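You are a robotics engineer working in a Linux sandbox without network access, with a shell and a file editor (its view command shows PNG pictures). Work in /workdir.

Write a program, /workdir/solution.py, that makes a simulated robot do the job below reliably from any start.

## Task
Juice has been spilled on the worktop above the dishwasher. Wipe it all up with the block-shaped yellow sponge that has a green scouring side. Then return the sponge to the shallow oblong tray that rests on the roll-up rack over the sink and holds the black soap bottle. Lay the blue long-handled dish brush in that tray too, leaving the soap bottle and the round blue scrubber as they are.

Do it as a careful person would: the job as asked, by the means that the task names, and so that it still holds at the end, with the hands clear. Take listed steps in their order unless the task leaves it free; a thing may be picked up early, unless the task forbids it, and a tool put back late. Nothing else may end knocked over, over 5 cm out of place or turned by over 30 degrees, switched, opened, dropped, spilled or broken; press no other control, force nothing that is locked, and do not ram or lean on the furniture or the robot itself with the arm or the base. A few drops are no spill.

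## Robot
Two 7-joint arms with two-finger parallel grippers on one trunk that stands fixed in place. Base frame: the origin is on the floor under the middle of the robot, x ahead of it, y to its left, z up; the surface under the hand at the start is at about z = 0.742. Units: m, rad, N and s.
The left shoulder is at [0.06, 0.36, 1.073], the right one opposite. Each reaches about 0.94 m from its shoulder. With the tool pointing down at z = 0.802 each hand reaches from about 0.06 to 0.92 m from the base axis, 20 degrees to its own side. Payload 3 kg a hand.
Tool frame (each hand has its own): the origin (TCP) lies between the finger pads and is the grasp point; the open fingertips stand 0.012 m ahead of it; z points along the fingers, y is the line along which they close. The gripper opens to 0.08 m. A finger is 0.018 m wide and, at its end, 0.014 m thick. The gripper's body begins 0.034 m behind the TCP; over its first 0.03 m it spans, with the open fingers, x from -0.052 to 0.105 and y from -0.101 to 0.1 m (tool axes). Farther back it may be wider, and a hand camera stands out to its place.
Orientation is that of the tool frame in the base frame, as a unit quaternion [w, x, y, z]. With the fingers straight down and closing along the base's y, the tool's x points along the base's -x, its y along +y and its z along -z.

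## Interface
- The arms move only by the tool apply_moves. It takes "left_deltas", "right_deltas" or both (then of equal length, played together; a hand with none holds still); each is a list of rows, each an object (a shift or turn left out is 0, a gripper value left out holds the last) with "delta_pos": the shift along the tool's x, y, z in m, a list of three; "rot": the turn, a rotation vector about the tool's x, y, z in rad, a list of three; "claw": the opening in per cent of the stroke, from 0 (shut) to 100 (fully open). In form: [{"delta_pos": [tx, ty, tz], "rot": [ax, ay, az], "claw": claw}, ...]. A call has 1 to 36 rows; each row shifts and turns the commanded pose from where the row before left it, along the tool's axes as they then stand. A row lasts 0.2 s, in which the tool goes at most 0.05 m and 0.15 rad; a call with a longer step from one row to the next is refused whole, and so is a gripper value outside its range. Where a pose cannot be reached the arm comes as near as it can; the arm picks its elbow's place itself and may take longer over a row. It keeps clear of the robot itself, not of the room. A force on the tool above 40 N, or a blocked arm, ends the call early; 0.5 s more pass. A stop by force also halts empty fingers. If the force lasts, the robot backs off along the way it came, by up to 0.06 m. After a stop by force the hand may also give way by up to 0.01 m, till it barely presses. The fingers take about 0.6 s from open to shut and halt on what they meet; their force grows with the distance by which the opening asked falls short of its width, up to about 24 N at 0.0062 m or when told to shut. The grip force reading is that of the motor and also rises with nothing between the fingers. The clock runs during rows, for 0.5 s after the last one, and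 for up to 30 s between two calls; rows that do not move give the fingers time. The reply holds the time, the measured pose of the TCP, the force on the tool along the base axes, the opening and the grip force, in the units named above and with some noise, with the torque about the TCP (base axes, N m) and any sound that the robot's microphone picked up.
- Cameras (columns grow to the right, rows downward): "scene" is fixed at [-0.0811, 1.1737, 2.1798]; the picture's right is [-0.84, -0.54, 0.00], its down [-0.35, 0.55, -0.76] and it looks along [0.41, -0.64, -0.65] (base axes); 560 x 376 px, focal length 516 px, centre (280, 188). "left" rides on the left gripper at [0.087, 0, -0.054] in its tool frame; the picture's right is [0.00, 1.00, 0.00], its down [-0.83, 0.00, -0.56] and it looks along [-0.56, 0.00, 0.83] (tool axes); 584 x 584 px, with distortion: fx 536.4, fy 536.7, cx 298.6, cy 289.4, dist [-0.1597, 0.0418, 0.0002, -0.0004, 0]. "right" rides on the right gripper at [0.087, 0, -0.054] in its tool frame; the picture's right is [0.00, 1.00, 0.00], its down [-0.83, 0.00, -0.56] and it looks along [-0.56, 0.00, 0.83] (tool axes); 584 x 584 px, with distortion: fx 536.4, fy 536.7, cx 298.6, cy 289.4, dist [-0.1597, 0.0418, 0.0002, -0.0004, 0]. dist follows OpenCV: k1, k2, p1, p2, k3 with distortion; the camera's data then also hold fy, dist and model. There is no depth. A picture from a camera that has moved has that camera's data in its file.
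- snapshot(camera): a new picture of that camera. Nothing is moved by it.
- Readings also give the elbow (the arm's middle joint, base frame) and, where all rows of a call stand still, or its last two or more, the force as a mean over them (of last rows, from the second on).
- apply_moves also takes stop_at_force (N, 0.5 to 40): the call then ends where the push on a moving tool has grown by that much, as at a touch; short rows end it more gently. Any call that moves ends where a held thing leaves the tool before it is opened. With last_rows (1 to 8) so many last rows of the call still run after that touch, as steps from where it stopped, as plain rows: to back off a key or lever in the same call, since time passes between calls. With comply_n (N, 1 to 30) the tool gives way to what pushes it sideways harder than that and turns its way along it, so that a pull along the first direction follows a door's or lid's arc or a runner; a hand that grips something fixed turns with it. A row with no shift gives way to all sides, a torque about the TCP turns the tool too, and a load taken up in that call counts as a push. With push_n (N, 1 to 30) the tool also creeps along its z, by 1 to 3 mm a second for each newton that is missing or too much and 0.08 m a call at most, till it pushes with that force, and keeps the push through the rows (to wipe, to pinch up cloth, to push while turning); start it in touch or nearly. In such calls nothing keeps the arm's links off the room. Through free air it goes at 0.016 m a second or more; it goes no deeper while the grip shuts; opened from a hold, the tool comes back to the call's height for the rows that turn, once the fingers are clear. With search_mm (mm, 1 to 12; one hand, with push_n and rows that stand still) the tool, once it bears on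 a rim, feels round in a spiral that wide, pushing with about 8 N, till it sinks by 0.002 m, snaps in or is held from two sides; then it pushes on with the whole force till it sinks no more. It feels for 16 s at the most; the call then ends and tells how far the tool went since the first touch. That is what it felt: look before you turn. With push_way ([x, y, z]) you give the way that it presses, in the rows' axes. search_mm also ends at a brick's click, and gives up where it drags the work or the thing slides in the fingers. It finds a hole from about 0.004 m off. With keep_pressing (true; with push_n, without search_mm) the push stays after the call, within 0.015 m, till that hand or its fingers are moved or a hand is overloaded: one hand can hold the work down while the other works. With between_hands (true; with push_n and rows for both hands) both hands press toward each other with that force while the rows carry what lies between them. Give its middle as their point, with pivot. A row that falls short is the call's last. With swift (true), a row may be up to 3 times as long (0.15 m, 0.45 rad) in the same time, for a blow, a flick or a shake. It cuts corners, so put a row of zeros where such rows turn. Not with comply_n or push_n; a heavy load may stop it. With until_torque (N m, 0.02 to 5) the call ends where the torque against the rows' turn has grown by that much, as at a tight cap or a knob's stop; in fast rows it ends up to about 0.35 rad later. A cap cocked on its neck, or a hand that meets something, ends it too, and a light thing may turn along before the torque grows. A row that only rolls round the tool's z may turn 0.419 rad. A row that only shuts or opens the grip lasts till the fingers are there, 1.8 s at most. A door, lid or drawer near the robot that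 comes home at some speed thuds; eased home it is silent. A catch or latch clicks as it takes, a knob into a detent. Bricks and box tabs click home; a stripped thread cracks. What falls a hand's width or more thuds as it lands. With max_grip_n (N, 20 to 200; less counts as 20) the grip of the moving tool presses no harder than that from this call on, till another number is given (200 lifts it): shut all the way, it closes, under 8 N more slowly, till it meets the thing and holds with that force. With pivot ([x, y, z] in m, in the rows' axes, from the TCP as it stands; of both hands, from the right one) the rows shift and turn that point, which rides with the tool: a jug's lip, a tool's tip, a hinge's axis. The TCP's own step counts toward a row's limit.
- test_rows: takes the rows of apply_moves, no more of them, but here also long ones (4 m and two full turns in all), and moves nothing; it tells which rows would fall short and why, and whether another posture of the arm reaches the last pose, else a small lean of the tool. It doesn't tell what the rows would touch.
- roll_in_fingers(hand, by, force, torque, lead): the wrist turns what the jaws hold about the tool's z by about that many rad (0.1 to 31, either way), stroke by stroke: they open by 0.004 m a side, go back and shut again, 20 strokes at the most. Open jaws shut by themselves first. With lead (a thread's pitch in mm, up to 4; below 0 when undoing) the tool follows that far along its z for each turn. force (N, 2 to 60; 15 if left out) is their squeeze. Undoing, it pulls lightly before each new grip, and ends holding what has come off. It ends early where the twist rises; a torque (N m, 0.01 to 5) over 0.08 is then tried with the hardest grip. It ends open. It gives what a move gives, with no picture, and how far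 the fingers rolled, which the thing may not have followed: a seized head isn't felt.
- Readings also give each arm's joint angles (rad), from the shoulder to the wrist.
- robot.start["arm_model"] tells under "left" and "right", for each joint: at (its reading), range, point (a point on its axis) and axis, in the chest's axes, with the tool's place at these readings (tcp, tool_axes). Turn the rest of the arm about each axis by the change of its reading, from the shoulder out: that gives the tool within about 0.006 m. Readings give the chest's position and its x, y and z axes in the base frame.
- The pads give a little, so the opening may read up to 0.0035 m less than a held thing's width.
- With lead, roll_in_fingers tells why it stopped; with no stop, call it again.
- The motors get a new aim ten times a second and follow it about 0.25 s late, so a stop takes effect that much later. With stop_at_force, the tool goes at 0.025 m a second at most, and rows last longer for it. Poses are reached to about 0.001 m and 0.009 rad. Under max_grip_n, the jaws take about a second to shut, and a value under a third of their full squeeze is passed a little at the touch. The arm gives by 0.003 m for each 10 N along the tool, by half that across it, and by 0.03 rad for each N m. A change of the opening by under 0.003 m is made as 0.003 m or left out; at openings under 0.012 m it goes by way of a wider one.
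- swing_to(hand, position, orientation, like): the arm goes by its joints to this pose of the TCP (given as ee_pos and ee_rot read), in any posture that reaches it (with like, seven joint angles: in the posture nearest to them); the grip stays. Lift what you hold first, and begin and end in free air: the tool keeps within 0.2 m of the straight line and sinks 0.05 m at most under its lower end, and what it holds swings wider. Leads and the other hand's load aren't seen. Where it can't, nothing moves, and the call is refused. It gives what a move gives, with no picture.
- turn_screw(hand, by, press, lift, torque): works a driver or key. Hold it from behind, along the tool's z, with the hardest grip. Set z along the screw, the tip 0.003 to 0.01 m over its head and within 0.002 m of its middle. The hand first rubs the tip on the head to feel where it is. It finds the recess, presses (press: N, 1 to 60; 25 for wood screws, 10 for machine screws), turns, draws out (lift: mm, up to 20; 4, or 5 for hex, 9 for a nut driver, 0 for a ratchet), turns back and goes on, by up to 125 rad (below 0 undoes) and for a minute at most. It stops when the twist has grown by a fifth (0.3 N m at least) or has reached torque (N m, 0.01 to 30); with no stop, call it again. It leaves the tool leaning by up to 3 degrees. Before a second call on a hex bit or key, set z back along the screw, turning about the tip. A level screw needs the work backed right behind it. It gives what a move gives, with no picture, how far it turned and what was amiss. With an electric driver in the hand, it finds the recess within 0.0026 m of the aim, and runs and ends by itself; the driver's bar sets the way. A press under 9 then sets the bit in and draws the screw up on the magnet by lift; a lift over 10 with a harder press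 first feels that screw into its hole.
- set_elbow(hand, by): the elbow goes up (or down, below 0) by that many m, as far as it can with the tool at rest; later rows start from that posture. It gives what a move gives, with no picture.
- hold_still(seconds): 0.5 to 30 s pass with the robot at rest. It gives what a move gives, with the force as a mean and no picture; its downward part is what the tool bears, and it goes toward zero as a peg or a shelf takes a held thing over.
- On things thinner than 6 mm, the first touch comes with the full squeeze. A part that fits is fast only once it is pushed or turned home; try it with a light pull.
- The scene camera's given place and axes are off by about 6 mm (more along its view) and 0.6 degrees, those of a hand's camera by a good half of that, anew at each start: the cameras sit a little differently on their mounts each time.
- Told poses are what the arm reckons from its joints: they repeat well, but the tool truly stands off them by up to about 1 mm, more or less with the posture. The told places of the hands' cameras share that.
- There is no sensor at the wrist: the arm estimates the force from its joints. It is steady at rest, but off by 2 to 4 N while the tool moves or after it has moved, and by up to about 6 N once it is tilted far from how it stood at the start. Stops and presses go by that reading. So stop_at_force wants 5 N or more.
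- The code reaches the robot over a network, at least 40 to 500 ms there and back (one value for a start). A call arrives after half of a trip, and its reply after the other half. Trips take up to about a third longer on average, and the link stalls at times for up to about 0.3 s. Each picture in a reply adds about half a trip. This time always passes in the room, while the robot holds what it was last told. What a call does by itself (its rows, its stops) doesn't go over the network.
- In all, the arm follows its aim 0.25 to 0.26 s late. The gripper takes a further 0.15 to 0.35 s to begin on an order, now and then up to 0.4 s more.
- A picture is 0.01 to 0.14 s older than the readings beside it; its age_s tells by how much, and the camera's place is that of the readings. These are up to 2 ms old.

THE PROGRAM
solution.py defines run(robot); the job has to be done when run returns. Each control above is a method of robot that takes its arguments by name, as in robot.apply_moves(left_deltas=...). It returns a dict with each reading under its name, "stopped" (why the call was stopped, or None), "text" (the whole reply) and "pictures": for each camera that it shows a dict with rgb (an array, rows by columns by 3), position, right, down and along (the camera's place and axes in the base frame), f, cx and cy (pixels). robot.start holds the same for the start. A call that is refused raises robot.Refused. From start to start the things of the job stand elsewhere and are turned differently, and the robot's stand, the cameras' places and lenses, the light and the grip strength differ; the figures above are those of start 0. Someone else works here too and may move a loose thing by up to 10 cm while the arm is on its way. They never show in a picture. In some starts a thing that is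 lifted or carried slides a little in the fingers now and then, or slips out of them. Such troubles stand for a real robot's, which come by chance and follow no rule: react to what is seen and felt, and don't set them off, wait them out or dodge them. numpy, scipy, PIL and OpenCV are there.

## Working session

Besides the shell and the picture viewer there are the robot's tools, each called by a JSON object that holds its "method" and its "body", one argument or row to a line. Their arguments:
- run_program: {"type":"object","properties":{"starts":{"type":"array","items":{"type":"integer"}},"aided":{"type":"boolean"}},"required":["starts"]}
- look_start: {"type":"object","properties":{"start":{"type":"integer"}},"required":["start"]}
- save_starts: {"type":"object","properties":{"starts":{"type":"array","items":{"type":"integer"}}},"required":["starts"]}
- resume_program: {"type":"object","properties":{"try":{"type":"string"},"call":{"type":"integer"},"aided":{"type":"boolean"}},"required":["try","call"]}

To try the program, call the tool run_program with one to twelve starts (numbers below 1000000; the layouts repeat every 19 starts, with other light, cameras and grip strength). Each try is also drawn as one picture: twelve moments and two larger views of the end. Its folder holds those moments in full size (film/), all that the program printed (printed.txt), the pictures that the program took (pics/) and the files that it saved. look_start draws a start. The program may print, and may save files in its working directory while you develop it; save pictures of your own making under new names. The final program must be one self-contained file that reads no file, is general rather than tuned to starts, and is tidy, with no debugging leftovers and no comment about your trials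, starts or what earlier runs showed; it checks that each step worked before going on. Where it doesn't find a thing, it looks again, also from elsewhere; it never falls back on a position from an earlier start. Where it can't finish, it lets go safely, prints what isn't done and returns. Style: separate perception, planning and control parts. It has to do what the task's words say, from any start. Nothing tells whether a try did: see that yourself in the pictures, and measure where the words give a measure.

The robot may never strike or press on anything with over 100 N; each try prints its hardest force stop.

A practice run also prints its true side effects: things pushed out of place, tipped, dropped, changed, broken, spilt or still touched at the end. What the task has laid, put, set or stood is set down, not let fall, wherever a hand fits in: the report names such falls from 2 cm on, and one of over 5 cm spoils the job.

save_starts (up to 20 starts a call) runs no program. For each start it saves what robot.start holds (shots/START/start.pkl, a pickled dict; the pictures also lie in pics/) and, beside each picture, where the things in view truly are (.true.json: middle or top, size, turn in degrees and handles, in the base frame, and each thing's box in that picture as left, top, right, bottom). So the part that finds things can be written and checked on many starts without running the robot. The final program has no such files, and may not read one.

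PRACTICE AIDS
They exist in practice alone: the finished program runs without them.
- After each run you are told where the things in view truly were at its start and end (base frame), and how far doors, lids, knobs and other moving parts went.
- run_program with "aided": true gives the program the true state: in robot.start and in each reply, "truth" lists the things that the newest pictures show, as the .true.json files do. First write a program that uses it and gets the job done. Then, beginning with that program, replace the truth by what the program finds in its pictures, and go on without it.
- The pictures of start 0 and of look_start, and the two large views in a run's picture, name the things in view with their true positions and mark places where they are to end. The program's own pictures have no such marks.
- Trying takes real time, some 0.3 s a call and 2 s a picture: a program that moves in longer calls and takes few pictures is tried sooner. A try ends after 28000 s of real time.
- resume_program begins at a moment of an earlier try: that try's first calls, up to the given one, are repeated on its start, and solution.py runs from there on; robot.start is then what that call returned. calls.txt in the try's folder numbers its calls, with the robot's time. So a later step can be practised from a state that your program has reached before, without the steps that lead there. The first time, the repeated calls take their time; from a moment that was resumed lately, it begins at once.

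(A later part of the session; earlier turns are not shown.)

{"method": "run_program", "body": {
  "starts": [192,221,195,144,196,205],
  "aided": true
}}

```text
start 192: the program ran to its end; ended at 295 s after 206 calls; force stops 0; side effects: none; picture: runs/019_start192/film.png
truly, at the start (base frame, m): sponge middle [0.53, 0.4, 0.929]; dish brush middle [0.637, 0.463, 0.94], turned -87.0 degrees; soap pump middle [0.842, -0.116, 1.147], slid to -0.0 (shut 0.0, open 0.011); scrubber grip middle [0.728, -0.088, 1.0], turned -78.0 degrees; pot scrubber middle [0.728, -0.088, 0.953]; rack rod middle [0.653, -0.117, 0.925], turned to -0.0 degrees (shut 0.0, open 42.0); rack rod middle [0.653, -0.132, 0.925], turned to 0.0 degrees (shut 0.0, open 42.0); rack rod middle [0.653, -0.102, 0.925], turned to -0.0 degrees (shut 0.0, open 42.0); rack rod middle [0.653, -0.147, 0.925], turned to -0.0 degrees (shut 0.0, open 42.0); rack rod middle [0.653, -0.087, 0.925], turned to 0.0 degrees (shut 0.0, open 42.0); rack rod middle [0.653, -0.162, 0.925], turned to 0.0 degrees (shut 0.0, open 42.0); sponge tray middle [0.707, -0.103, 0.938], turned -88.0 degrees; rack rod middle [0.653, -0.072, 0.925], turned to 0.0 degrees (shut 0.0, open 42.0); rack rod middle [0.653, -0.178, 0.925], turned to -0.0 degrees (shut 0.0, open 42.0); rack rod middle [0.653, -0.057, 0.925], turned to 0.0 degrees (shut 0.0, open 42.0); rack rod middle [0.653, -0.193, 0.925], turned to -0.0 degrees (shut 0.0, open 42.0)
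truly, at the end (base frame, m): sponge middle [0.603, -0.075, 0.946]; dish brush middle [0.662, -0.154, 0.958], turned 175.0 degrees; pull-down spray head middle [0.691, -0.406, 1.174], slid to -0.0 (shut 0.0, open 0.058); tap spout middle [0.813, -0.406, 1.251], turned to 0.0 degrees (shut 0.0, open 35.0); roll-up drying rack middle [0.653, -0.238, 0.924], turned -90.0 degrees; rack rod middle [0.653, -0.193, 0.925], turned to -0.0 degrees (shut 0.0, open 42.0); rack rod middle [0.653, -0.178, 0.925], turned to -0.0 degrees (shut 0.0, open 42.0)
truly, parts that move: soap pump slides from 0 (shut) to 11 (open) mm: -0 at the start, -0 to -0 on the way, -0 at the end; rack rod turns from 0 (shut) to 42 (open) degrees: -0 at the start, -0 to -0 on the way, 0 at the end; rack rod turns from 0 (shut) to 42 (open) degrees: 0 at the start, 0 to 0 on the way, -0 at the end; rack rod turns from 0 (shut) to 42 (open) degrees: -0 at the start, -0 to -0 on the way, -0 at the end; rack rod turns from 0 (shut) to 42 (open) degrees: -0 at the start, -0 to -0 on the way, -0 at the end; rack rod turns from 0 (shut) to 42 (open) degrees: 0 at the start, 0 to 0 on the way, -0 at the end; rack rod turns from 0 (shut) to 42 (open) degrees: 0 at the start, 0 to 0 on the way, 0 at the end; rack rod turns from 0 (shut) to 42 (open) degrees: 0 at the start, 0 to 0 on the way, 0 at the end
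trying again: the left arm was stopped in row 5 (left hand): the held thing left the tool; the commanded pose is now the measured one
trying again: the left arm was stopped in row 8 (left hand): the held thing left the tool; the commanded pose is now the measured one
trying again: the left arm was stopped in row 4 (left hand): the held thing left the tool; the commanded pose is now the measured one
trying again: the left arm was stopped in row 5 (left hand): the held thing left the tool; the commanded pose is now the measured one
done: the juice is wiped up, the sponge and the brush lie in the tray

start 221: the program ran to its end; ended at 222 s after 127 calls; force stops 0; side effects: none; picture: runs/019_start221/film.png
truly, at the start (base frame, m): sponge middle [0.58, 0.3, 0.929]; sponge tray top [0.757, -0.203, 0.932], turned -90.0 degrees; dish brush middle [0.742, 0.011, 0.94], turned -36.0 degrees; scrubber grip middle [0.778, -0.188, 1.0], turned -78.0 degrees; rack rod middle [0.703, -0.232, 0.925], turned to 0.0 degrees (shut 0.0, open 42.0); rack rod middle [0.703, -0.247, 0.925], turned to -0.0 degrees (shut 0.0, open 42.0); rack rod middle [0.703, -0.217, 0.925], turned to -0.0 degrees (shut 0.0, open 42.0); rack rod middle [0.703, -0.262, 0.925], turned to 0.0 degrees (shut 0.0, open 42.0); rack rod middle [0.703, -0.202, 0.925], turned to -0.0 degrees (shut 0.0, open 42.0); rack rod middle [0.703, -0.278, 0.925], turned to -0.0 degrees (shut 0.0, open 42.0); rack rod middle [0.703, -0.187, 0.925], turned to 0.0 degrees (shut 0.0, open 42.0); pull-down spray head middle [0.741, -0.506, 1.174], slid to -0.0 (shut 0.0, open 0.058); rack rod middle [0.703, -0.293, 0.925], turned to -0.0 degrees (shut 0.0, open 42.0); rack rod middle [0.703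, -0.172, 0.925], turned to 0.0 degrees (shut 0.0, open 42.0); pot scrubber middle [0.778, -0.188, 0.953]; rack rod middle [0.703, -0.157, 0.925], turned to 0.0 degrees (shut 0.0, open 42.0)
truly, at the end (base frame, m): sponge middle [0.653, -0.175, 0.946]; dish brush middle [0.705, -0.249, 0.958], turned 176.0 degrees; roll-up drying rack middle [0.703, -0.338, 0.924], turned -90.0 degrees; rack rod middle [0.703, -0.293, 0.925], turned to -0.0 degrees (shut 0.0, open 42.0); rack rod middle [0.703, -0.278, 0.925], turned to -0.0 degrees (shut 0.0, open 42.0); rack rod middle [0.703, -0.262, 0.925], turned to 0.0 degrees (shut 0.0, open 42.0); rack rod middle [0.703, -0.247, 0.925], turned to -0.0 degrees (shut 0.0, open 42.0); rack rod middle [0.703, -0.232, 0.925], turned to -0.0 degrees (shut 0.0, open 42.0); rack rod middle [0.703, -0.217, 0.925], turned to 0.0 degrees (shut 0.0, open 42.0)
truly, parts that move: rack rod turns from 0 (shut) to 42 (open) degrees: 0 at the start, 0 to 0 on the way, -0 at the end; rack rod turns from 0 (shut) to 42 (open) degrees: -0 at the start, -0 to -0 on the way, -0 at the end; rack rod turns from 0 (shut) to 42 (open) degrees: -0 at the start, -0 to -0 on the way, 0 at the end; rack rod turns from 0 (shut) to 42 (open) degrees: 0 at the start, 0 to 0 on the way, 0 at the end; rack rod turns from 0 (shut) to 42 (open) degrees: -0 at the start, -0 to -0 on the way, -0 at the end; rack rod turns from 0 (shut) to 42 (open) degrees: -0 at the start, -0 to -0 on the way, -0 at the end; rack rod turns from 0 (shut) to 42 (open) degrees: 0 at the start, 0 to 0 on the way, -0 at the end; pull-down spray head slides from 0 (shut) to 58 (open) mm: -0 at the start, -0 to -0 on the way, -0 at the end
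done: the juice is wiped up, the sponge and the brush lie in the tray

start 195: the program ran to its end; ended at 205 s after 134 calls; force stops 0; side effects: none; picture: runs/019_start195/film.png
truly, at the start (base frame, m): sponge middle [0.53, 0.35, 0.929]; sponge tray top [0.707, -0.153, 0.932], turned -90.0 degrees; dish brush middle [0.713, 0.136, 0.94], turned 121.0 degrees; rack rod middle [0.653, -0.197, 0.925], turned to -0.0 degrees (shut 0.0, open 42.0); rack rod middle [0.653, -0.212, 0.925], turned to 0.0 degrees (shut 0.0, open 42.0); rack rod middle [0.653, -0.182, 0.925], turned to 0.0 degrees (shut 0.0, open 42.0); scrubber grip middle [0.728, -0.138, 1.0], turned -78.0 degrees; rack rod middle [0.653, -0.228, 0.925], turned to -0.0 degrees (shut 0.0, open 42.0); rack rod middle [0.653, -0.167, 0.925], turned to -0.0 degrees (shut 0.0, open 42.0); rack rod middle [0.653, -0.243, 0.925], turned to -0.0 degrees (shut 0.0, open 42.0); rack rod middle [0.653, -0.152, 0.925], turned to -0.0 degrees (shut 0.0, open 42.0); rack rod middle [0.653, -0.137, 0.925], turned to 0.0 degrees (shut 0.0, open 42.0); rack rod middle [0.653, -0.122, 0.925], turned to 0.0 degrees (shut 0.0, open 42.0); rack rod middle [0.653, -0.107, 0.925], turned to 0.0 degrees (shut 0.0, open 42.0); roll-up drying rack middle [0.653, -0.288, 0.924], turned -90.0 degrees; pull-down spray head middle [0.691, -0.456, 1.174], slid to -0.0 (shut 0.0, open 0.058)
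truly, at the end (base frame, m): sponge middle [0.61, -0.115, 0.946]; dish brush middle [0.664, -0.205, 0.958], turned 173.0 degrees; pull-down spray head middle [0.691, -0.456, 1.174], slid to -0.0 (shut 0.0, open 0.058); roll-up drying rack middle [0.653, -0.288, 0.924], turned -90.0 degrees; tap spout middle [0.813, -0.456, 1.251], turned to 0.0 degrees (shut 0.0, open 35.0); rack rod middle [0.653, -0.243, 0.925], turned to -0.0 degrees (shut 0.0, open 42.0); rack rod middle [0.653, -0.228, 0.925], turned to -0.0 degrees (shut 0.0, open 42.0); rack rod middle [0.653, -0.212, 0.925], turned to 0.0 degrees (shut 0.0, open 42.0); rack rod middle [0.653, -0.197, 0.925], turned to -0.0 degrees (shut 0.0, open 42.0); paper towel roll middle [0.816, 0.562, 1.062], turned -90.0 degrees; rack rod middle [0.653, -0.182, 0.925], turned to -0.0 degrees (shut 0.0, open 42.0); rack rod middle [0.653, -0.167, 0.925], turned to 0.0 degrees (shut 0.0, open 42.0)
truly, parts that move: rack rod turns from 0 (shut) to 42 (open) degrees: -0 at the start, -0 to -0 on the way, -0 at the end; rack rod turns from 0 (shut) to 42 (open) degrees: 0 at the start, 0 to 0 on the way, 0 at the end; rack rod turns from 0 (shut) to 42 (open) degrees: 0 at the start, 0 to 0 on the way, -0 at the end; rack rod turns from 0 (shut) to 42 (open) degrees: -0 at the start, -0 to -0 on the way, -0 at the end; rack rod turns from 0 (shut) to 42 (open) degrees: -0 at the start, -0 to -0 on the way, 0 at the end; rack rod turns from 0 (shut) to 42 (open) degrees: -0 at the start, -0 to -0 on the way, -0 at the end; rack rod turns from 0 (shut) to 42 (open) degrees: -0 at the start, -0 to -0 on the way, -0 at the end; rack rod turns from 0 (shut) to 42 (open) degrees: 0 at the start, 0 to 0 on the way, -0 at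 the end
done: the juice is wiped up, the sponge and the brush lie in the tray

start 144: the program ran to its end; ended at 250 s after 169 calls; force stops 0; side effects: none; picture: runs/019_start144/film.png
truly, at the start (base frame, m): sponge middle [0.73, 0.35, 0.929]; sponge tray top [0.907, -0.153, 0.932], turned -90.0 degrees; dish brush middle [0.873, 0.206, 0.94], turned -43.0 degrees; rack rod middle [0.853, -0.182, 0.925], turned to 0.0 degrees (shut 0.0, open 42.0); rack rod middle [0.853, -0.167, 0.925], turned to -0.0 degrees (shut 0.0, open 42.0); rack rod middle [0.853, -0.197, 0.925], turned to -0.0 degrees (shut 0.0, open 42.0); rack rod middle [0.853, -0.152, 0.925], turned to -0.0 degrees (shut 0.0, open 42.0); rack rod middle [0.853, -0.212, 0.925], turned to 0.0 degrees (shut 0.0, open 42.0); rack rod middle [0.853, -0.137, 0.925], turned to 0.0 degrees (shut 0.0, open 42.0); rack rod middle [0.853, -0.228, 0.925], turned to -0.0 degrees (shut 0.0, open 42.0); rack rod middle [0.853, -0.122, 0.925], turned to 0.0 degrees (shut 0.0, open 42.0); rack rod middle [0.853, -0.243, 0.925], turned to -0.0 degrees (shut 0.0, open 42.0); rack rod middle [0.853, -0.107, 0.925], turned to 0.0 degrees (shut 0.0, open 42.0); rack rod middle [0.853, -0.092, 0.925], turned to -0.0 degrees (shut 0.0, open 42.0); rack rod middle [0.853, -0.077, 0.925], turned to -0.0 degrees (shut 0.0, open 42.0); rack rod middle [0.853, -0.061, 0.925], turned to 0.0 degrees (shut 0.0, open 42.0)
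truly, at the end (base frame, m): sponge middle [0.802, -0.126, 0.946]; dish brush middle [0.86, -0.205, 0.958], turned 174.0 degrees
truly, parts that move: rack rod turns from 0 (shut) to 42 (open) degrees: 0 at the start, 0 to 0 on the way, -0 at the end; rack rod turns from 0 (shut) to 42 (open) degrees: -0 at the start, -0 to -0 on the way, 0 at the end; rack rod turns from 0 (shut) to 42 (open) degrees: -0 at the start, -0 to -0 on the way, -0 at the end; rack rod turns from 0 (shut) to 42 (open) degrees: -0 at the start, -0 to -0 on the way, -0 at the end; rack rod turns from 0 (shut) to 42 (open) degrees: 0 at the start, 0 to 0 on the way, 0 at the end; rack rod turns from 0 (shut) to 42 (open) degrees: 0 at the start, 0 to 0 on the way, 0 at the end; rack rod turns from 0 (shut) to 42 (open) degrees: -0 at the start, -0 to -0 on the way, -0 at the end; rack rod turns from 0 (shut) to 42 (open) degrees: 0 at the start, 0 to 0 on the way, 0 at the end
trying again: the left arm was stopped in row 32 (left hand): the held thing left the tool; the commanded pose is now the measured one
trying again: the dish brush no longer sits in the fingers as it did
done: the juice is wiped up, the sponge and the brush lie in the tray

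start 196: the program ran to its end; ended at 283 s after 191 calls; force stops 0; side effects: none; picture: runs/019_start196/film.png
truly, at the start (base frame, m): sponge middle [0.73, 0.35, 0.929]; sponge tray top [0.907, -0.153, 0.932], turned -90.0 degrees; dish brush middle [0.99, 0.18, 0.94], turned 173.0 degrees; dishwasher start button middle [0.496, 0.038, 0.866], slid to -0.0 (shut 0.0, open 0.002); rack rod middle [0.853, -0.152, 0.925], turned to -0.0 degrees (shut 0.0, open 42.0); rack rod middle [0.853, -0.137, 0.925], turned to 0.0 degrees (shut 0.0, open 42.0); rack rod middle [0.853, -0.167, 0.925], turned to -0.0 degrees (shut 0.0, open 42.0); rack rod middle [0.853, -0.122, 0.925], turned to 0.0 degrees (shut 0.0, open 42.0); rack rod middle [0.853, -0.182, 0.925], turned to 0.0 degrees (shut 0.0, open 42.0); rack rod middle [0.853, -0.107, 0.925], turned to 0.0 degrees (shut 0.0, open 42.0); rack rod middle [0.853, -0.197, 0.925], turned to -0.0 degrees (shut 0.0, open 42.0); rack rod middle [0.853, -0.092, 0.925], turned to -0.0 degrees (shut 0.0, open 42.0); rack rod middle [0.853, -0.212, 0.925], turned to 0.0 degrees (shut 0.0, open 42.0); rack rod middle [0.853, -0.077, 0.925], turned to -0.0 degrees (shut 0.0, open 42.0); rack rod middle [0.853, -0.228, 0.925], turned to -0.0 degrees (shut 0.0, open 42.0); rack rod middle [0.853, -0.061, 0.925], turned to 0.0 degrees (shut 0.0, open 42.0)
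truly, at the end (base frame, m): sponge middle [0.802, -0.126, 0.946]; dish brush middle [0.861, -0.206, 0.958], turned 175.0 degrees
truly, parts that move: dishwasher start button slides from 0 (shut) to 2 (open) mm: -0 at the start, -0 to -0 on the way, -0 at the end; rack rod turns from 0 (shut) to 42 (open) degrees: -0 at the start, -0 to -0 on the way, -0 at the end; rack rod turns from 0 (shut) to 42 (open) degrees: 0 at the start, 0 to 0 on the way, -0 at the end; rack rod turns from 0 (shut) to 42 (open) degrees: -0 at the start, -0 to -0 on the way, 0 at the end; rack rod turns from 0 (shut) to 42 (open) degrees: 0 at the start, 0 to 0 on the way, 0 at the end; rack rod turns from 0 (shut) to 42 (open) degrees: 0 at the start, 0 to 0 on the way, -0 at the end; rack rod turns from 0 (shut) to 42 (open) degrees: 0 at the start, 0 to 0 on the way, 0 at the end; rack rod turns from 0 (shut) to 42 (open) degrees: -0 at the start, -0 to -0 on the way, -0 at the end
trying again: the left arm was stopped in row 5 (left hand): the held thing left the tool; the commanded pose is now the measured one
trying again: the left arm was stopped in row 12 (left hand): the held thing left the tool; the commanded pose is now the measured one
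trying again: the right arm was stopped in row 6 (right hand): the held thing left the tool; the commanded pose is now the measured one
done: the juice is wiped up, the sponge and the brush lie in the tray

start 205: the program ran to its end; ended at 268 s after 156 calls; force stops 0; side effects: none; picture: runs/019_start205/film.png
truly, at the start (base frame, m): sponge middle [0.73, 0.35, 0.929]; sponge tray top [0.907, -0.153, 0.932], turned -90.0 degrees; dish brush middle [0.98, 0.217, 0.94], turned 168.0 degrees; rack rod middle [0.853, -0.182, 0.925], turned to 0.0 degrees (shut 0.0, open 42.0); rack rod middle [0.853, -0.197, 0.925], turned to -0.0 degrees (shut 0.0, open 42.0); rack rod middle [0.853, -0.167, 0.925], turned to -0.0 degrees (shut 0.0, open 42.0); rack rod middle [0.853, -0.212, 0.925], turned to 0.0 degrees (shut 0.0, open 42.0); rack rod middle [0.853, -0.152, 0.925], turned to -0.0 degrees (shut 0.0, open 42.0); rack rod middle [0.853, -0.228, 0.925], turned to -0.0 degrees (shut 0.0, open 42.0); rack rod middle [0.853, -0.137, 0.925], turned to 0.0 degrees (shut 0.0, open 42.0); rack rod middle [0.853, -0.243, 0.925], turned to -0.0 degrees (shut 0.0, open 42.0); rack rod middle [0.853, -0.122, 0.925], turned to 0.0 degrees (shut 0.0, open 42.0); rack rod middle [0.853, -0.107, 0.925], turned to 0.0 degrees (shut 0.0, open 42.0); rack rod middle [0.853, -0.092, 0.925], turned to -0.0 degrees (shut 0.0, open 42.0); dishwasher start button middle [0.496, 0.038, 0.866], slid to -0.0 (shut 0.0, open 0.002); roll-up drying rack middle [0.853, -0.288, 0.924], turned -90.0 degrees
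truly, at the end (base frame, m): sponge middle [0.805, -0.121, 0.946]; dish brush middle [0.866, -0.2, 0.958], turned 176.0 degrees
truly, parts that move: rack rod turns from 0 (shut) to 42 (open) degrees: 0 at the start, 0 to 0 on the way, -0 at the end; rack rod turns from 0 (shut) to 42 (open) degrees: -0 at the start, -0 to -0 on the way, -0 at the end; rack rod turns from 0 (shut) to 42 (open) degrees: -0 at the start, -0 to -0 on the way, 0 at the end; rack rod turns from 0 (shut) to 42 (open) degrees: 0 at the start, 0 to 0 on the way, 0 at the end; rack rod turns from 0 (shut) to 42 (open) degrees: -0 at the start, -0 to -0 on the way, -0 at the end; rack rod turns from 0 (shut) to 42 (open) degrees: -0 at the start, -0 to -0 on the way, -0 at the end; rack rod turns from 0 (shut) to 42 (open) degrees: 0 at the start, 0 to 0 on the way, -0 at the end; rack rod turns from 0 (shut) to 42 (open) degrees: -0 at the start, -0 to -0 on the way, -0 at the end
done: the juice is wiped up, the sponge and the brush lie in the tray
```

```bash
cd /workdir && cat dev/slips.py; python3 dev/slips.py 'runs/019_*' | cut -c1-220; grep -n -B7 -A3 "left the tool" runs/019_start192/log.txt | grep -v "look\| fit" | cut -c1-200 | head -70
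```

```text
import sys,re,glob
for f in sorted(sum((glob.glob(a+'/log.txt') for a in sys.argv[1:]),[])):
    L=[l.rstrip() for l in open(f)]
    out=[]
    for i,l in enumerate(L):
        m=re.search(r'PLAN (dish brush|sponge) (\w+) site \[(.*?)\] tilt/yaw \[(.*?)\]',l)
        if m and m[1]!='sponge':
            j=i+1; g=None; res='ok'; t0=None; last=None
            while j<len(L) and 'PLAN' not in L[j]:
                mm=re.search(r'^\s*(\S+)\s+mv . (\d+) .*?\[(.*?)\] F .* w (\S+) (\S+)',L[j])
                if mm and mm[2]!='1' and float(mm[5])>3 and g is None: g=(mm[4],mm[5])
                if mm and mm[2]=='1' and float(mm[5])>3 and g is None: t0=float(mm[1]); g0=(mm[4],mm[5])
                if 'left the tool' in L[j] and mm and float(mm[5])<2 and res=='ok': res='SLIP %.1fs tcp [%s]'%(float(mm[1])-t0,mm[3])
                if 'HAS_SLID True' in L[j] and res=='ok': res='slid'
                m2=re.search(r'settle dish brush m \S+ at \[(.*?)\] yaw (\S+) tilt (\S+)',L[j])
                if m2 and res.startswith('SLIP') and '->' not in res: res+=' -> [%s] yaw %s tilt %s'%m2.groups()
                j+=1
            print(f[5:17],m[2][0],'site',m[3].split()[0],m[3].split()[2],'tilt',' '.join('%.2f'%float(x) for x in m[4].split()),g0 if t0 else '',res)
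019_start144 l site 0.07 0.051 tilt 0.15 -0.22 -0.78 ('0.0146', '15.9') SLIP 8.3s tcp [0.6937, 0.0755, 1.0084] -> [0.664 0.075 0.948] yaw 13 tilt 0
019_start144 r site 0.007 0.046 tilt 0.03 -0.02 0.52 ('0.0475', '16.6') ok
019_start144 r site 0.007 0.046 tilt 0.03 -0.02 0.38 ('0.0475', '18.8') ok
019_start192 l site 0.007 0.046 tilt -0.00 -0.02 1.61 ('0.0476', '17.0') SLIP 3.6s tcp [0.6048, 0.2878, 0.991] -> [0.629 0.334 0.947] yaw 96 tilt 0
019_start192 l site 0.007 0.046 tilt -0.03 -0.02 1.37 ('0.0476', '16.8') SLIP 4.3s tcp [0.573, 0.1833, 0.9915] -> [0.585 0.225 0.947] yaw 80 tilt 0
019_start192 l site 0.007 0.046 tilt 0.00 -0.02 1.39 ('0.0476', '17.0') SLIP 2.2s tcp [0.5862, 0.2266, 0.992] -> [0.581 0.225 0.947] yaw 64 tilt 0
019_start192 l site 0.007 0.046 tilt 0.00 -0.02 1.11 ('0.0476', '17.2') SLIP 3.8s tcp [0.5479, 0.1293, 0.9913] -> [0.555 0.185 0.947] yaw 62 tilt 0
019_start192 r site 0.007 0.046 tilt -0.00 -0.02 1.08 ('0.0476', '17.2') ok
019_start195 l site 0.007 0.046 tilt -0.00 -0.13 -1.02 ('0.0479', '14.9') ok
019_start196 l site 0.007 0.046 tilt 0.00 -0.46 -0.14 ('0.0476', '20.9') SLIP 4.6s tcp [0.8195, 0.1516, 0.9912] -> [0.869 0.169 0.948] yaw -12 tilt 0
019_start196 l site 0.007 0.046 tilt -0.00 -0.24 -0.21 ('0.0475', '19.9') SLIP 5.2s tcp [0.6228, 0.0694, 0.9928] -> [0.651 0.097 0.948] yaw 26 tilt 0
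019_start196 r site 0.007 0.046 tilt 0.03 -0.02 0.75 ('0.0475', '21.3') SLIP 4.0s tcp [0.6551, -0.0365, 0.9917] -> [ 0.655 -0.001  0.948] yaw 24 tilt 0
019_start196 r site 0.007 0.046 tilt 0.03 -0.02 0.71 ('0.0475', '21.4') ok
019_start205 l site 0.007 0.046 tilt 0.00 -0.35 -0.19 ('0.0478', '12.6') ok
019_start205 r site 0.007 0.046 tilt 0.03 -0.02 0.28 ('0.0476', '13.4') ok
019_start221 r site 0.007 0.046 tilt 0.05 0.19 3.11 ('0.0472', '19.6') ok
33-  34.4    mv l 17  [0.5279, 0.4003, 1.0306] F [-1.1, -0.5, 0.5] w 0.08 0.0 
36-  36.5    mv l 6  [0.5288, 0.4007, 0.9757] F [0.3, 0.3, 0.0] w 0.08 0.1 
39-  39.0    mv l 4 {'stop_at_force': 10} [0.529, 0.4007, 0.9399] F [-1.1, 0.1, 0.8] w 0.08 0.0 
40:  40.7    mv l 1  [0.5291, 0.4005, 0.941] F [-0.9, -0.2, 2.7] w 0.0425 6.3 stopped in row 1 (left hand): the held thing left the tool; the commanded pose is now the measured one
41-  41.5    mv l 1  [0.5291, 0.4004, 0.9415] F [-0.4, -0.4, 1.9] w 0.0429 5.5 
--
137- 140.2    mv l 1  [0.6385, 0.3884, 0.9611] F [-2.2, -1.0, 3.0] w 0.0476 17.0 
138- 141.1    mv l 1  [0.6385, 0.3884, 0.9611] F [-2.0, -1.1, 3.3] w 0.0476 17.0 
141- 143.0    mv l 4  [0.6389, 0.3863, 0.9908] F [-1.2, 0.0, -1.5] w 0.0476 16.9 
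143- 143.0 HAS_SLID False
144: 144.7    mv l 17  [0.6048, 0.2878, 0.991] F [-1.2, -0.9, 0.6] w 0.0441 0.0 stopped in row 5 (left hand): the held thing left the tool; the commanded pose is now the measured one
145: 144.7 PRINT trying again: the left arm was stopped in row 5 (left hand): the held thing left the tool; the commanded pose is now the measured one
146- 146.1    mv l 1  [0.6052, 0.2878, 0.9912] F [-1.0, -0.6, 0.6] w 0.08 0.1 
147- 146.9    mv l 1  [0.6052, 0.2878, 0.9912] F [-1.0, -0.7, 0.5] w 0.08 0.0 
148- 148.9    mv l 7  [0.5985, 0.2681, 1.0789] F [-0.2, -1.7, -0.9] w 0.08 0.1 
--
163- 165.8    mv l 1  [0.6289, 0.3383, 0.9608] F [0.0, 1.0, -0.6] w 0.0476 17.1 
164- 166.6    mv l 1  [0.6289, 0.3383, 0.9608] F [-0.1, 1.1, -0.6] w 0.0476 16.8 
167- 168.5    mv l 4  [0.6293, 0.3348, 0.9919] F [-1.4, -0.5, -1.9] w 0.0476 17.1 
169- 168.5 HAS_SLID False
170: 170.9    mv l 16  [0.573, 0.1833, 0.9915] F [-0.1, 1.0, 0.4] w 0.0441 0.2 stopped in row 8 (left hand): the held thing left the tool; the commanded pose is now the measured one
171: 170.9 PRINT trying again: the left arm was stopped in row 8 (left hand): the held thing left the tool; the commanded pose is now the measured one
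172- 172.0    mv l 1  [0.5728, 0.1831, 0.9916] F [-0.3, 0.9, 0.4] w 0.08 0.1 
173- 172.8    mv l 1  [0.5728, 0.1831, 0.9915] F [-0.3, 0.8, 0.4] w 0.08 0.0 
174- 174.8    mv l 7  [0.561, 0.1674, 1.0791] F [-0.2, 1.6, 0.1] w 0.08 0.0 
--
188- 190.0    mv l 4 {'stop_at_force': 10} [0.5857, 0.229, 0.9604] F [-0.8, -0.2, -0.8] w 0.08 0.0 
189- 191.2    mv l 1  [0.5856, 0.229, 0.9605] F [-0.7, 0.0, -0.7] w 0.0476 16.8 
190- 192.0    mv l 1  [0.5856, 0.229, 0.9605] F [-0.7, 0.0, -0.7] w 0.0476 17.0 
193: 194.2    mv l 4  [0.5862, 0.2266, 0.992] F [-1.4, -1.6, -0.5] w 0.0441 0.0 stopped in row 4 (left hand): the held thing left the tool; the commanded pose is now the measured one
194: 194.2 PRINT trying again: the left arm was stopped in row 4 (left hand): the held thing left the tool; the commanded pose is now the measured one
195- 195.2    mv l 1  [0.5862, 0.2267, 0.9919] F [-1.4, -1.6, -0.5] w 0.08 0.1 
196- 196.0    mv l 1  [0.5862, 0.2267, 0.9919] F [-1.5, -1.6, -0.4] w 0.08 0.0 
197- 198.0    mv l 7  [0.5824, 0.2071, 1.0801] F [-1.6, -0.5, 0.8] w 0.08 0.1 
--
212- 214.8    mv l 1  [0.5821, 0.228, 0.9601] F [-1.1, -0.4, 0.7] w 0.0476 17.2 
213- 215.7    mv l 1  [0.5821, 0.228, 0.9601] F [-1.1, -0.2, 0.6] w 0.0476 17.2 
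216- 217.6    mv l 4  [0.581, 0.2252, 0.991] F [-2.1, -0.1, -0.3] w 0.0476 16.5 
218- 217.6 HAS_SLID False
219: 219.5    mv l 10  [0.5479, 0.1293, 0.9913] F [-1.6, -0.3, -0.4] w 0.0441 0.2 stopped in row 5 (left hand): the held thing left the tool; the commanded pose is now the measured one
220: 219.5 PRINT trying again: the left arm was stopped in row 5 (left hand): the held thing left the tool; the commanded pose is now the measured one
221- 220.7    mv l 1  [0.5481, 0.1295, 0.9913] F [-1.5, -0.4, -0.7] w 0.08 0.0 
222- 221.5    mv l 1  [0.5481, 0.1295, 0.9913] F [-1.6, -0.4, -0.7] w 0.08 0.0 
223- 223.5    mv l 7  [0.5342, 0.1154, 1.0796] F [-0.8, 0.9, 0.9] w 0.08 0.1 
```

View /workdir/runs/019_start192/film.png

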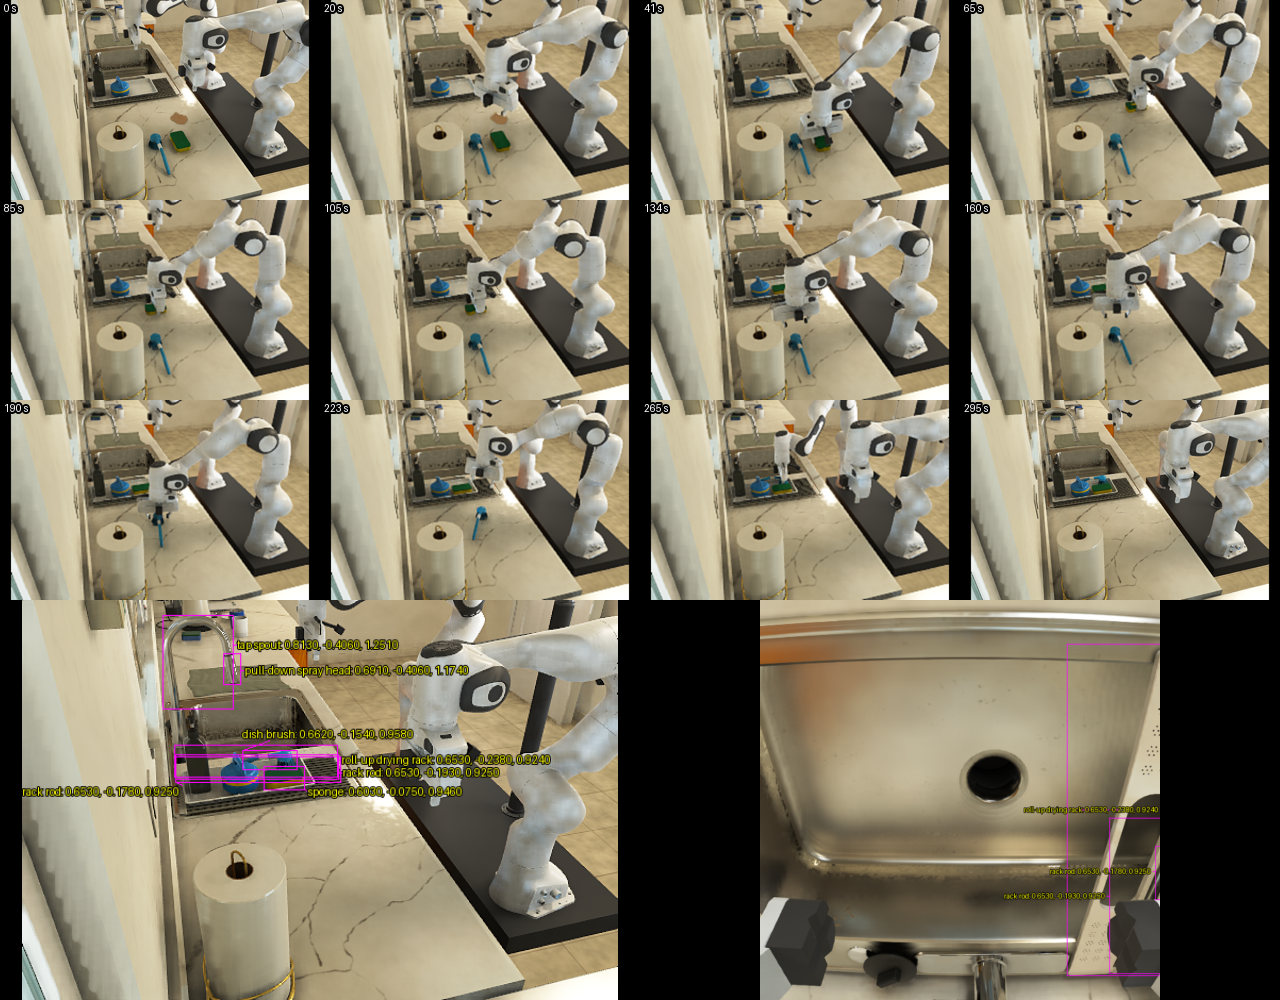

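```bash
cd /workdir && ls runs | sed 's/_start/ /' | awk '{a[$1]=a[$1]" "$2} END{for(k in a) print k,a[k]}' | sort; python3 dev/slips.py 'runs/01[3-8]_*' | awk '{print $1,$2,$4,$7,$8,$9,$10,$11,$12,$13}' | tr -d "(',)" | cut -c1-100
```

```text
002  1
003  0
004  0
005  0
006  0
007  0
008  0
009  0
010  0 3
011  0
012  114 120
013  135 140 143 144 145 148
015  172 174 179 180 183 185 187 188
016  190 191 192 193 194 195 196 197 198 199 203 208
017  144 174 192 193 195 197 199 208
018  144 192 195 197 220 221 226 227
019  144 192 195 196 205 221
013_start135 l 0.007 -0.00 -0.06 1.61 0.0475 14.1 ok 
013_start140 l 0.007 0.00 -0.09 -0.21 0.0474 15.0 ok 
013_start140 r 0.007 0.05 -0.07 0.58 0.0477 15.0 ok 
013_start143 r 0.007 -0.00 -0.06 0.98 0.0478 12.7 ok 
013_start144 l 0.07 0.46 -0.28 -0.83 0.0146 14.7 SLIP 2.9s
013_start144 l 0.07 0.30 -0.14 -1.04 0.0146 13.0 ok 
013_start144 r 0.007 0.05 -0.07 0.57 0.0475 16.9 SLIP 1.6s
013_start144 r 0.007 0.05 -0.07 0.64 0.0475 16.6 SLIP 1.4s
013_start144 r 0.007 0.05 -0.07 0.57 0.0475 16.5 ok 
013_start148 l 0.007 0.00 -0.51 -0.23 0.0475 14.6 ok 
013_start148 r 0.007 0.03 -0.06 0.30 0.0476 14.5 ok 
015_start172 l 0.007 -0.07 -0.39 -0.18 0.0473 26.9 ok 
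015_start174 l 0.007 -0.07 -0.39 -2.13 0.0475 16.0 SLIP 2.0s
015_start174 l 0.007 0.00 -0.06 -1.33 0.0475 15.2 ok 
015_start174 r 0.007 0.05 -0.07 0.59 0.0475 15.6 SLIP 4.0s
015_start174 r 0.007 0.05 -0.07 0.62 0.0475 15.7 ok 
015_start179 l 0.007 -0.07 -0.24 -0.36 0.0477 12.4 ok 
015_start180 l 0.007 -0.07 -0.39 -0.50 0.0476 16.0 ok 
015_start183 r 0.007 0.05 0.23 3.12 0.0477 12.5 slid 
015_start185 r 0.007 0.00 0.06 1.31 0.0472 26.6 ok 
015_start187 r 0.007 0.05 -0.07 1.32 0.0476 14.4 ok 
015_start188 r 0.007 0.07 -0.24 0.57 0.0478 15.9 ok 
016_start190 l 0.007 -0.00 -0.21 0.37 0.0479 12.1 ok 
016_start191 l 0.007 -0.07 -0.39 -0.19 0.0475 19.5 ok 
016_start192 l 0.007 0.00 -0.06 1.61 0.0476 16.9 SLIP 1.7s
016_start192 l 0.007 -0.00 -0.06 1.59 0.0476 17.0 SLIP 1.6s
016_start192 l 0.007 0.00 -0.06 1.62 0.0476 17.0 ok 
016_start193 l 0.007 -0.07 -0.39 -2.13 0.0479 13.3 SLIP 1.9s
016_start194 l 0.007 -0.00 -0.06 -0.87 0.0476 24.2 ok 
016_start195 l 0.007 0.00 -0.06 -1.02 0.0477 15.6 SLIP 3.9s
016_start195 r 0.047 0.00 0.00 -0.90 0.0147 10.8 ok 
016_start196 l 0.007 -0.00 -0.51 -0.15 0.0475 21.1 ok 
016_start196 r 0.007 0.05 -0.07 0.61 0.0475 19.0 ok 
016_start197 l 0.007 0.00 -0.09 -0.21 0.0473 23.4 SLIP 2.3s
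016_start197 l 0.007 0.00 -0.09 -0.04 0.0473 23.6 SLIP 5.8s
016_start197 l 0.005 0.07 -0.11 -0.40 0.0586 32.2 ok 
016_start197 l 0.005 0.07 -0.11 -0.08 0.0586 36.1 ok 
016_start197 l 0.005 0.07 -0.11 -0.08 0.0586 36.2 ok 
016_start197 l 0.005 0.07 -0.11 -0.09 0.0586 36.0 ok 
016_start197 l 0.005 0.07 -0.11 -0.08 0.0586 36.0 ok 
016_start197 l 0.005 0.07 -0.11 -0.10 0.0587 36.0 SLIP 2.3s
016_start197 l 0.005 0.07 -0.11 -0.10 0.0586 36.2 ok 
016_start197 l 0.005 0.07 -0.11 -0.10 0.0586 32.2 ok 
016_start198 l 0.007 -0.00 -0.21 0.52 0.0475 22.7 ok 
016_start199 r 0.007 0.03 -0.51 0.69 ok   
016_start199 r 0.007 0.03 -0.51 0.69 0.0472 18.5 ok 
016_start203 r 0.007 0.05 -0.22 1.27 0.0477 13.2 ok 
016_start208 l 0.007 0.00 0.51 -1.62 0.0478 11.7 SLIP 4.4s
016_start208 r 0.047 -0.15 0.00 3.21 0.0146 9.9 SLIP 4.7s
016_start208 r 0.005 0.43 0.31 0.88 0.0478 19.1 ok 
016_start208 r 0.005 -0.42 -0.29 2.84 0.0478 19.3 SLIP 11.9s
017_start144 l 0.07 0.15 -0.22 -0.78 0.0144 17.7 ok 
017_start144 r 0.007 0.03 -0.02 0.27 0.0475 16.6 SLIP 3.2s
017_start144 r 0.006 -0.06 0.14 -0.72 0.0454 8.2 slid 
017_start174 l 0.007 0.00 -0.02 -1.25 0.0475 15.5 ok 
017_start174 r 0.007 0.03 -0.02 0.29 0.0475 15.1 ok 
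017_start192 l 0.007 0.00 -0.02 1.61 0.0476 16.3 SLIP 4.1s
017_start192 l 0.006 -0.11 0.07 -0.68 0.0452 29.8 ok 
017_start193 l 0.007 -0.00 -0.02 -1.25 0.0479 14.0 ok 
017_start193 r 0.007 0.03 -0.02 0.30 0.0475 13.4 slid 
017_start195 l 0.007 0.00 -0.13 -1.01 0.0479 15.6 SLIP 2.0s
017_start195 r 0.007 0.07 -0.16 0.03 0.0477 16.3 SLIP 1.9s
017_start195 r 0.007 0.05 -0.14 -0.28 0.0477 13.5 SLIP 7.3s
017_start195 l 0.006 -0.11 -0.04 -2.09 0.0447 15.9 ok 
017_start195 l 0.006 -0.11 -0.04 -2.10 0.0449 20.0 ok 
017_start195 l 0.006 -0.11 -0.04 -2.11 0.0451 24.9 ok 
017_start195 l 0.006 -0.11 -0.04 -2.12 0.0449 20.2 ok 
017_start195 l 0.006 -0.11 -0.04 -2.12 0.0449 22.5 ok 
017_start195 l 0.006 -0.11 -0.04 -2.13 0.0451 22.5 ok 
017_start195 l 0.006 -0.11 -0.04 -2.14 0.0451 22.0 ok 
017_start195 l 0.006 -0.11 -0.04 -2.15 0.0447 16.4 ok 
017_start195 l 0.006 -0.11 -0.04 -2.15 0.0449 21.9 ok 
017_start195 l 0.006 -0.11 -0.04 -2.15 0.0449 22.7 ok 
017_start195 l 0.006 -0.11 -0.04 -2.15 0.0449 22.5 ok 
017_start195 l 0.006 -0.11 -0.04 -2.13 0.0451 25.4 ok 
017_start195 l 0.006 -0.11 -0.04 -2.12 0.0449 19.1 ok 
017_start197 l 0.007 0.00 -0.09 -0.21 0.0473 23.9 SLIP 5.3s
017_start197 l 0.007 0.00 -0.09 -0.60 0.0473 26.3 SLIP 2.3s
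017_start197 l 0.007 0.00 -0.09 -0.75 0.0473 23.1 SLIP 5.6s
017_start197 l 0.007 0.00 0.02 -1.04 0.0473 22.7 SLIP 5.8s
017_start197 r 0.007 -0.03 -0.24 1.22 0.0473 23.1 ok 
017_start199 l 0.007 -0.00 -0.02 0.40 0.0476 18.5 ok 
017_start199 r 0.007 0.03 -0.02 0.31 0.0476 18.9 ok 
017_start208 l 0.007 0.00 0.02 -1.62 0.0476 11.6 ok 
017_start208 r 0.007 -0.00 -0.02 0.51 0.0476 11.2 ok 
018_start144 l 0.07 0.15 -0.22 -0.78 0.0146 15.5 SLIP 6.4s
018_start144 r 0.006 -0.01 -0.40 2.10 0.0461 10.1 ok 
018_start192 l 0.007 0.00 -0.02 1.61 0.0476 16.7 ok 
018_start195 l 0.007 0.00 -0.13 -1.02 0.0477 15.9 ok 
018_start197 l 0.007 0.00 -0.09 -0.21 0.0473 23.8 SLIP 7.0s
018_start197 l 0.007 0.00 0.02 -1.23 0.0473 26.6 ok 
018_start197 r 0.007 0.00 -0.02 0.51 0.0473 23.4 ok 
018_start220 l 0.07 0.15 -0.22 -0.78 0.0148 11.9 ok 
018_start220 r 0.007 0.03 -0.02 0.29 0.0476 11.3 ok 
018_start221 r 0.007 0.05 0.19 3.10 0.0475 19.7 ok 
018_start226 r 0.007 0.07 -0.16 0.60 0.0475 17.3 ok 
018_start227 l 0.007 0.00 0.02 -1.62 0.0475 17.5 SLIP 5.1s
018_start227 r 0.007 0.00 -0.13 1.02 0.0475 17.6 ok 
```

```bash
cd /workdir && grep -H "not where\|missed\|does not sit" runs/*/printed.txt | cut -c1-140 | sort | uniq -c; python3 dev/droop.py 'runs/019_*' 2>&1 | tail -20 | cut -c1-200; cat dev/droop.py
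```

```text
      1 runs/016_start199/printed.txt:trying again: the dish brush is not where it was
     13 runs/017_start195/printed.txt:trying again: the dish brush does not sit in the fingers as planned
.......019_start195 0.007 v38 2s[-1. -1.  0.] 4s[ 0. -0. -0.] 7s[-0.  0. -0.] 9s[2. 1. 6.] 12s[ 2. -1.  7.] 14s[ 2. -0.  7.] 16s[ 2. -1.  7.]
...019_start196 0.007 v58 2s[-1.  0. -0.] 4s[-0.  1. -0.] 5s[-1.  1. -1.] 8s[1. 1. 5.] 10s[1. 0. 5.] 12s[1. 1. 5.]
.019_start205 0.007 v46 2s[ 1. -0. -0.] 5s[-0.  1. -0.] 7s[ 0. -0. -0.] 10s[0. 1. 0.] 13s[2. 0. 4.] 15s[ 2. -0.  5.]
019_start221 0.007 v38 3s[ 0.  0. -0.] 5s[ 0.  1. -0.] 14s[-1.  2.  5.] 16s[-1.  4. 10.] 19s[-1.  4.  6.]
import pickle,sys,re,glob,numpy as np
np.set_printoptions(precision=0,suppress=True)
for run in sorted(sum((glob.glob(a) for a in sys.argv[1:]),[])):
    rows=[];cur=None
    for l in open(run+'/log.txt'):
        if 'PLAN' in l or 'PRINT' in l:
            cur=None
            if 'PLAN dish' in l: cur=[re.search(r'site \[(\S+)',l)[1]]; rows.append(cur)
        m=re.search(r'look . v(\d+)',l)
        if m and cur is not None:
            pic,tool,op,_,_,tr=pickle.load(open(f'{run}/v{m[1]}.pkl','rb'))
            b=[t for t in tr or [] if t['name']=='dish brush']
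            if op<0.07 and b: cur.append((float(l.split()[0]),(np.linalg.inv(tool)@[*b[0]['centre'],1])[:3]*1e3,m[1]))
    for r in rows:
        if len(r)>2:
            d=np.array([x[1]-r[1][1] for x in r[1:]])
            if np.abs(d).max()>2.5: print(run[5:],r[0],'v'+r[1][2],' '.join('%.0fs%s'%(x[0]-r[1][0],y) for x,y in zip(r[2:],d[1:])))
            else: print('.',end='')
```

```bash
cd /workdir && for r in 019_start195 019_start205 019_start221; do echo $r; awk '/PLAN dish/{n=NR} {a[NR]=$0} END{for(i=n;i<=NR;i++) print a[i]}' runs/$r/log.txt | grep "mv\|fit" | sed -n '8,26p' | cut -c1-150; done
```

```text
019_start195
 147.6   fit dish brush m 0.93 at [0.672 0.205 0.945] yaw -59 tilt 0 bottom 0.9119 ERR [-0.5  1.4 -3.5] yaw 0.3
 149.7    mv l 4  [0.6717, 0.204, 0.9905] F [0.4, -1.1, 0.5] w 0.0479 15.3 
 152.1    mv l 6  [0.5527, 0.1889, 0.9898] F [0.5, -1.0, -0.1] w 0.0479 15.9 
 154.8    mv l 8  [0.5115, 0.0269, 0.9889] F [0.6, -0.7, -0.3] w 0.0479 15.5 
 156.5    mv l 3  [0.5117, 0.0273, 1.0201] F [0.1, 1.0, 0.5] w 0.0477 15.2 
 159.5    mv l 10  [0.4611, -0.18, 1.0189] F [1.2, 0.2, 0.7] w 0.0477 15.4 
 161.8    mv l 6  [0.5795, -0.1941, 1.0191] F [-0.7, 0.0, 0.3] w 0.0477 15.4 
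 163.6    mv l 4  [0.5821, -0.1952, 0.9918] F [-0.8, -0.3, 0.9] w 0.0477 15.3 
 167.3    mv l 15 {'stop_at_force': 6.0} [0.5824, -0.1965, 0.9725] F [-1.3, 0.7, 1.8] w 0.0477 15.3 stopped in row 13 (left hand): the force on the to
 168.8    mv l 1  [0.582, -0.1957, 0.9723] F [-1.7, 0.1, 1.3] w 0.0735 0.1 
 169.7    mv l 1  [0.582, -0.1957, 0.9724] F [-1.6, 0.1, 1.4] w 0.0735 0.2 
 171.8    mv l 7  [0.5707, -0.1947, 1.061] F [-1.0, 1.3, 1.9] w 0.0735 0.1 
 173.1    mv l 1  [0.5706, -0.1947, 1.061] F [-1.0, 1.3, 1.8] w 0.0796 0.1 
 173.9    mv l 1  [0.5707, -0.1946, 1.061] F [-1.0, 1.3, 1.9] w 0.0796 0.1 
 177.8    mv l 16  [0.4202, 0.4408, 1.1918] F [1.4, -0.8, 1.6] w 0.0796 0.1 
 180.3    mv r 8  [0.5753, -0.1916, 1.1446] F [-0.4, -0.7, 0.7] w 0.08 0.1 
 182.7    mv r 7  [0.5918, -0.2536, 1.1457] F [-0.5, 0.0, 1.0] w 0.08 0.0 
 185.3    mv r 2  [0.5806, -0.2303, 1.1741] F [-0.6, 0.4, 0.4] w 0.08 0.1 
 187.6    mv r 7  [0.5536, -0.1457, 1.1738] F [0.2, -0.5, -0.8] w 0.08 0.1 
019_start205
 213.0    mv r 1  [0.6284, 0.0726, 0.9593] F [-0.1, 0.1, 0.7] w 0.0476 13.4 
 213.0   fit dish brush m 0.93 at [0.624 0.073 0.946] yaw -1 tilt 0 bottom 0.9136 ERR [-2.6 -0.  -1.8] yaw -0.2
 215.3    mv r 4  [0.6257, 0.0721, 0.9894] F [0.0, -0.5, 1.0] w 0.0476 13.4 
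 217.9    mv r 6  [0.6402, -0.0448, 0.9901] F [0.9, -1.5, 0.4] w 0.0476 13.4 
 220.0    mv r 3  [0.6407, -0.045, 1.0201] F [-0.8, -0.4, 0.5] w 0.0476 12.9 
 223.0    mv r 8  [0.6617, -0.2093, 1.0199] F [-0.7, 1.2, 1.0] w 0.0476 13.4 
 225.6    mv r 6  [0.7815, -0.1936, 1.0201] F [0.8, 0.9, 0.7] w 0.0476 13.2 
 227.8    mv r 4  [0.7842, -0.1939, 0.9912] F [0.2, -0.9, 0.6] w 0.0476 13.6 
 231.8    mv r 15 {'stop_at_force': 6.0} [0.7845, -0.1935, 0.9744] F [0.0, 0.5, 0.3] w 0.0476 13.0 stopped in row 13 (right hand): the force on the to
 233.4    mv r 1  [0.7845, -0.1935, 0.9744] F [0.1, 0.6, -0.4] w 0.0795 0.2 
 234.4    mv r 1  [0.7845, -0.1935, 0.9744] F [0.0, 0.5, -0.3] w 0.0795 0.1 
 236.7    mv r 7  [0.7832, -0.1972, 1.0638] F [-1.8, 1.2, 1.1] w 0.0795 0.0 
 238.5    mv r 5  [0.7417, -0.1763, 1.1253] F [-0.7, 0.0, -0.1] w 0.0795 0.1 
 241.2    mv r 7  [0.761, -0.2669, 1.1256] F [0.3, 0.2, 0.9] w 0.0795 0.0 
 244.3    mv r 2  [0.7404, -0.2488, 1.1456] F [1.6, 1.7, 1.0] w 0.0795 0.0 
 247.0    mv r 7  [0.7098, -0.1291, 1.1472] F [0.5, -0.7, 2.2] w 0.0795 0.0 
 251.9    mv r 3  [0.7247, -0.1125, 1.1458] F [-0.6, -0.5, 0.0] w 0.0795 0.1 
 254.6    mv r 7  [0.744, -0.1732, 1.1466] F [0.1, 1.1, 1.9] w 0.0795 0.1 
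 259.2    mv r 11  [0.4185, -0.4399, 1.1923] F [0.6, 0.0, 1.7] w 0.0795 0.2 
019_start221
 166.2   fit dish brush m 0.89 at [ 0.805 -0.035  0.948] yaw 144 tilt 0 bottom 0.9156 ERR [ 0.3 -1.1  0.5] yaw -1.2
 168.8    mv r 4  [0.8022, -0.0326, 1.02] F [1.0, -0.6, 0.1] w 0.0472 19.1 
 171.4    mv r 6  [0.6814, -0.0173, 1.0202] F [0.6, -1.0, 0.1] w 0.0472 19.0 
 180.0    mv r 36  [0.5083, -0.2343, 1.0225] F [0.6, -0.6, 0.1] w 0.0472 19.2 
 180.0   fit dish brush m 0.86 at [ 0.507 -0.234  1.009] yaw -5 tilt 11 bottom 0.9759 ERR [-0.3 -1.2  5.7] yaw -2.1
 182.6    mv r 6  [0.6272, -0.2496, 1.021] F [-1.3, -2.9, -1.9] w 0.0472 19.3 
 184.8    mv r 4  [0.6294, -0.2492, 0.9944] F [0.9, -2.2, 0.2] w 0.0472 19.3 
 188.6    mv r 15 {'stop_at_force': 6.0} [0.63, -0.2487, 0.9792] F [1.2, 0.7, -0.8] w 0.0472 19.5 stopped in row 12 (right hand): the force on the too
 190.2    mv r 1  [0.6299, -0.2487, 0.9792] F [1.2, 0.6, -1.2] w 0.0799 0.1 
 191.3    mv r 1  [0.6299, -0.2487, 0.9792] F [1.2, 0.6, -1.2] w 0.0799 0.2 
 193.4    mv r 7  [0.6463, -0.2449, 1.0667] F [0.3, -2.0, -0.3] w 0.0799 0.1 
 195.1    mv r 4  [0.6347, -0.2997, 1.1469] F [-0.5, -0.4, -0.3] w 0.0799 0.0 
 197.8    mv r 7  [0.6243, -0.2363, 1.1475] F [1.3, -1.5, 0.2] w 0.0799 0.0 
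 201.1    mv r 3  [0.6014, -0.1856, 1.1772] F [-0.3, -1.8, 0.4] w 0.0799 0.0 
 203.8    mv r 7  [0.6221, -0.2732, 1.177] F [-1.7, 0.4, -1.6] w 0.0799 0.0 
 208.3    mv r 3  [0.5894, -0.2268, 1.1464] F [0.7, -1.6, 0.2] w 0.0799 0.0 
 211.0    mv r 7  [0.5713, -0.1677, 1.1465] F [-0.4, -1.5, -0.1] w 0.0799 0.1 
 214.9    mv r 8  [0.4442, 0.0839, 1.1109] F [0.4, -0.9, -0.8] w 0.0799 0.2 
 217.8    mv r 8  [0.49, 0.0389, 1.1091] F [-0.7, 0.1, -1.9] w 0.0799 0.0 
```

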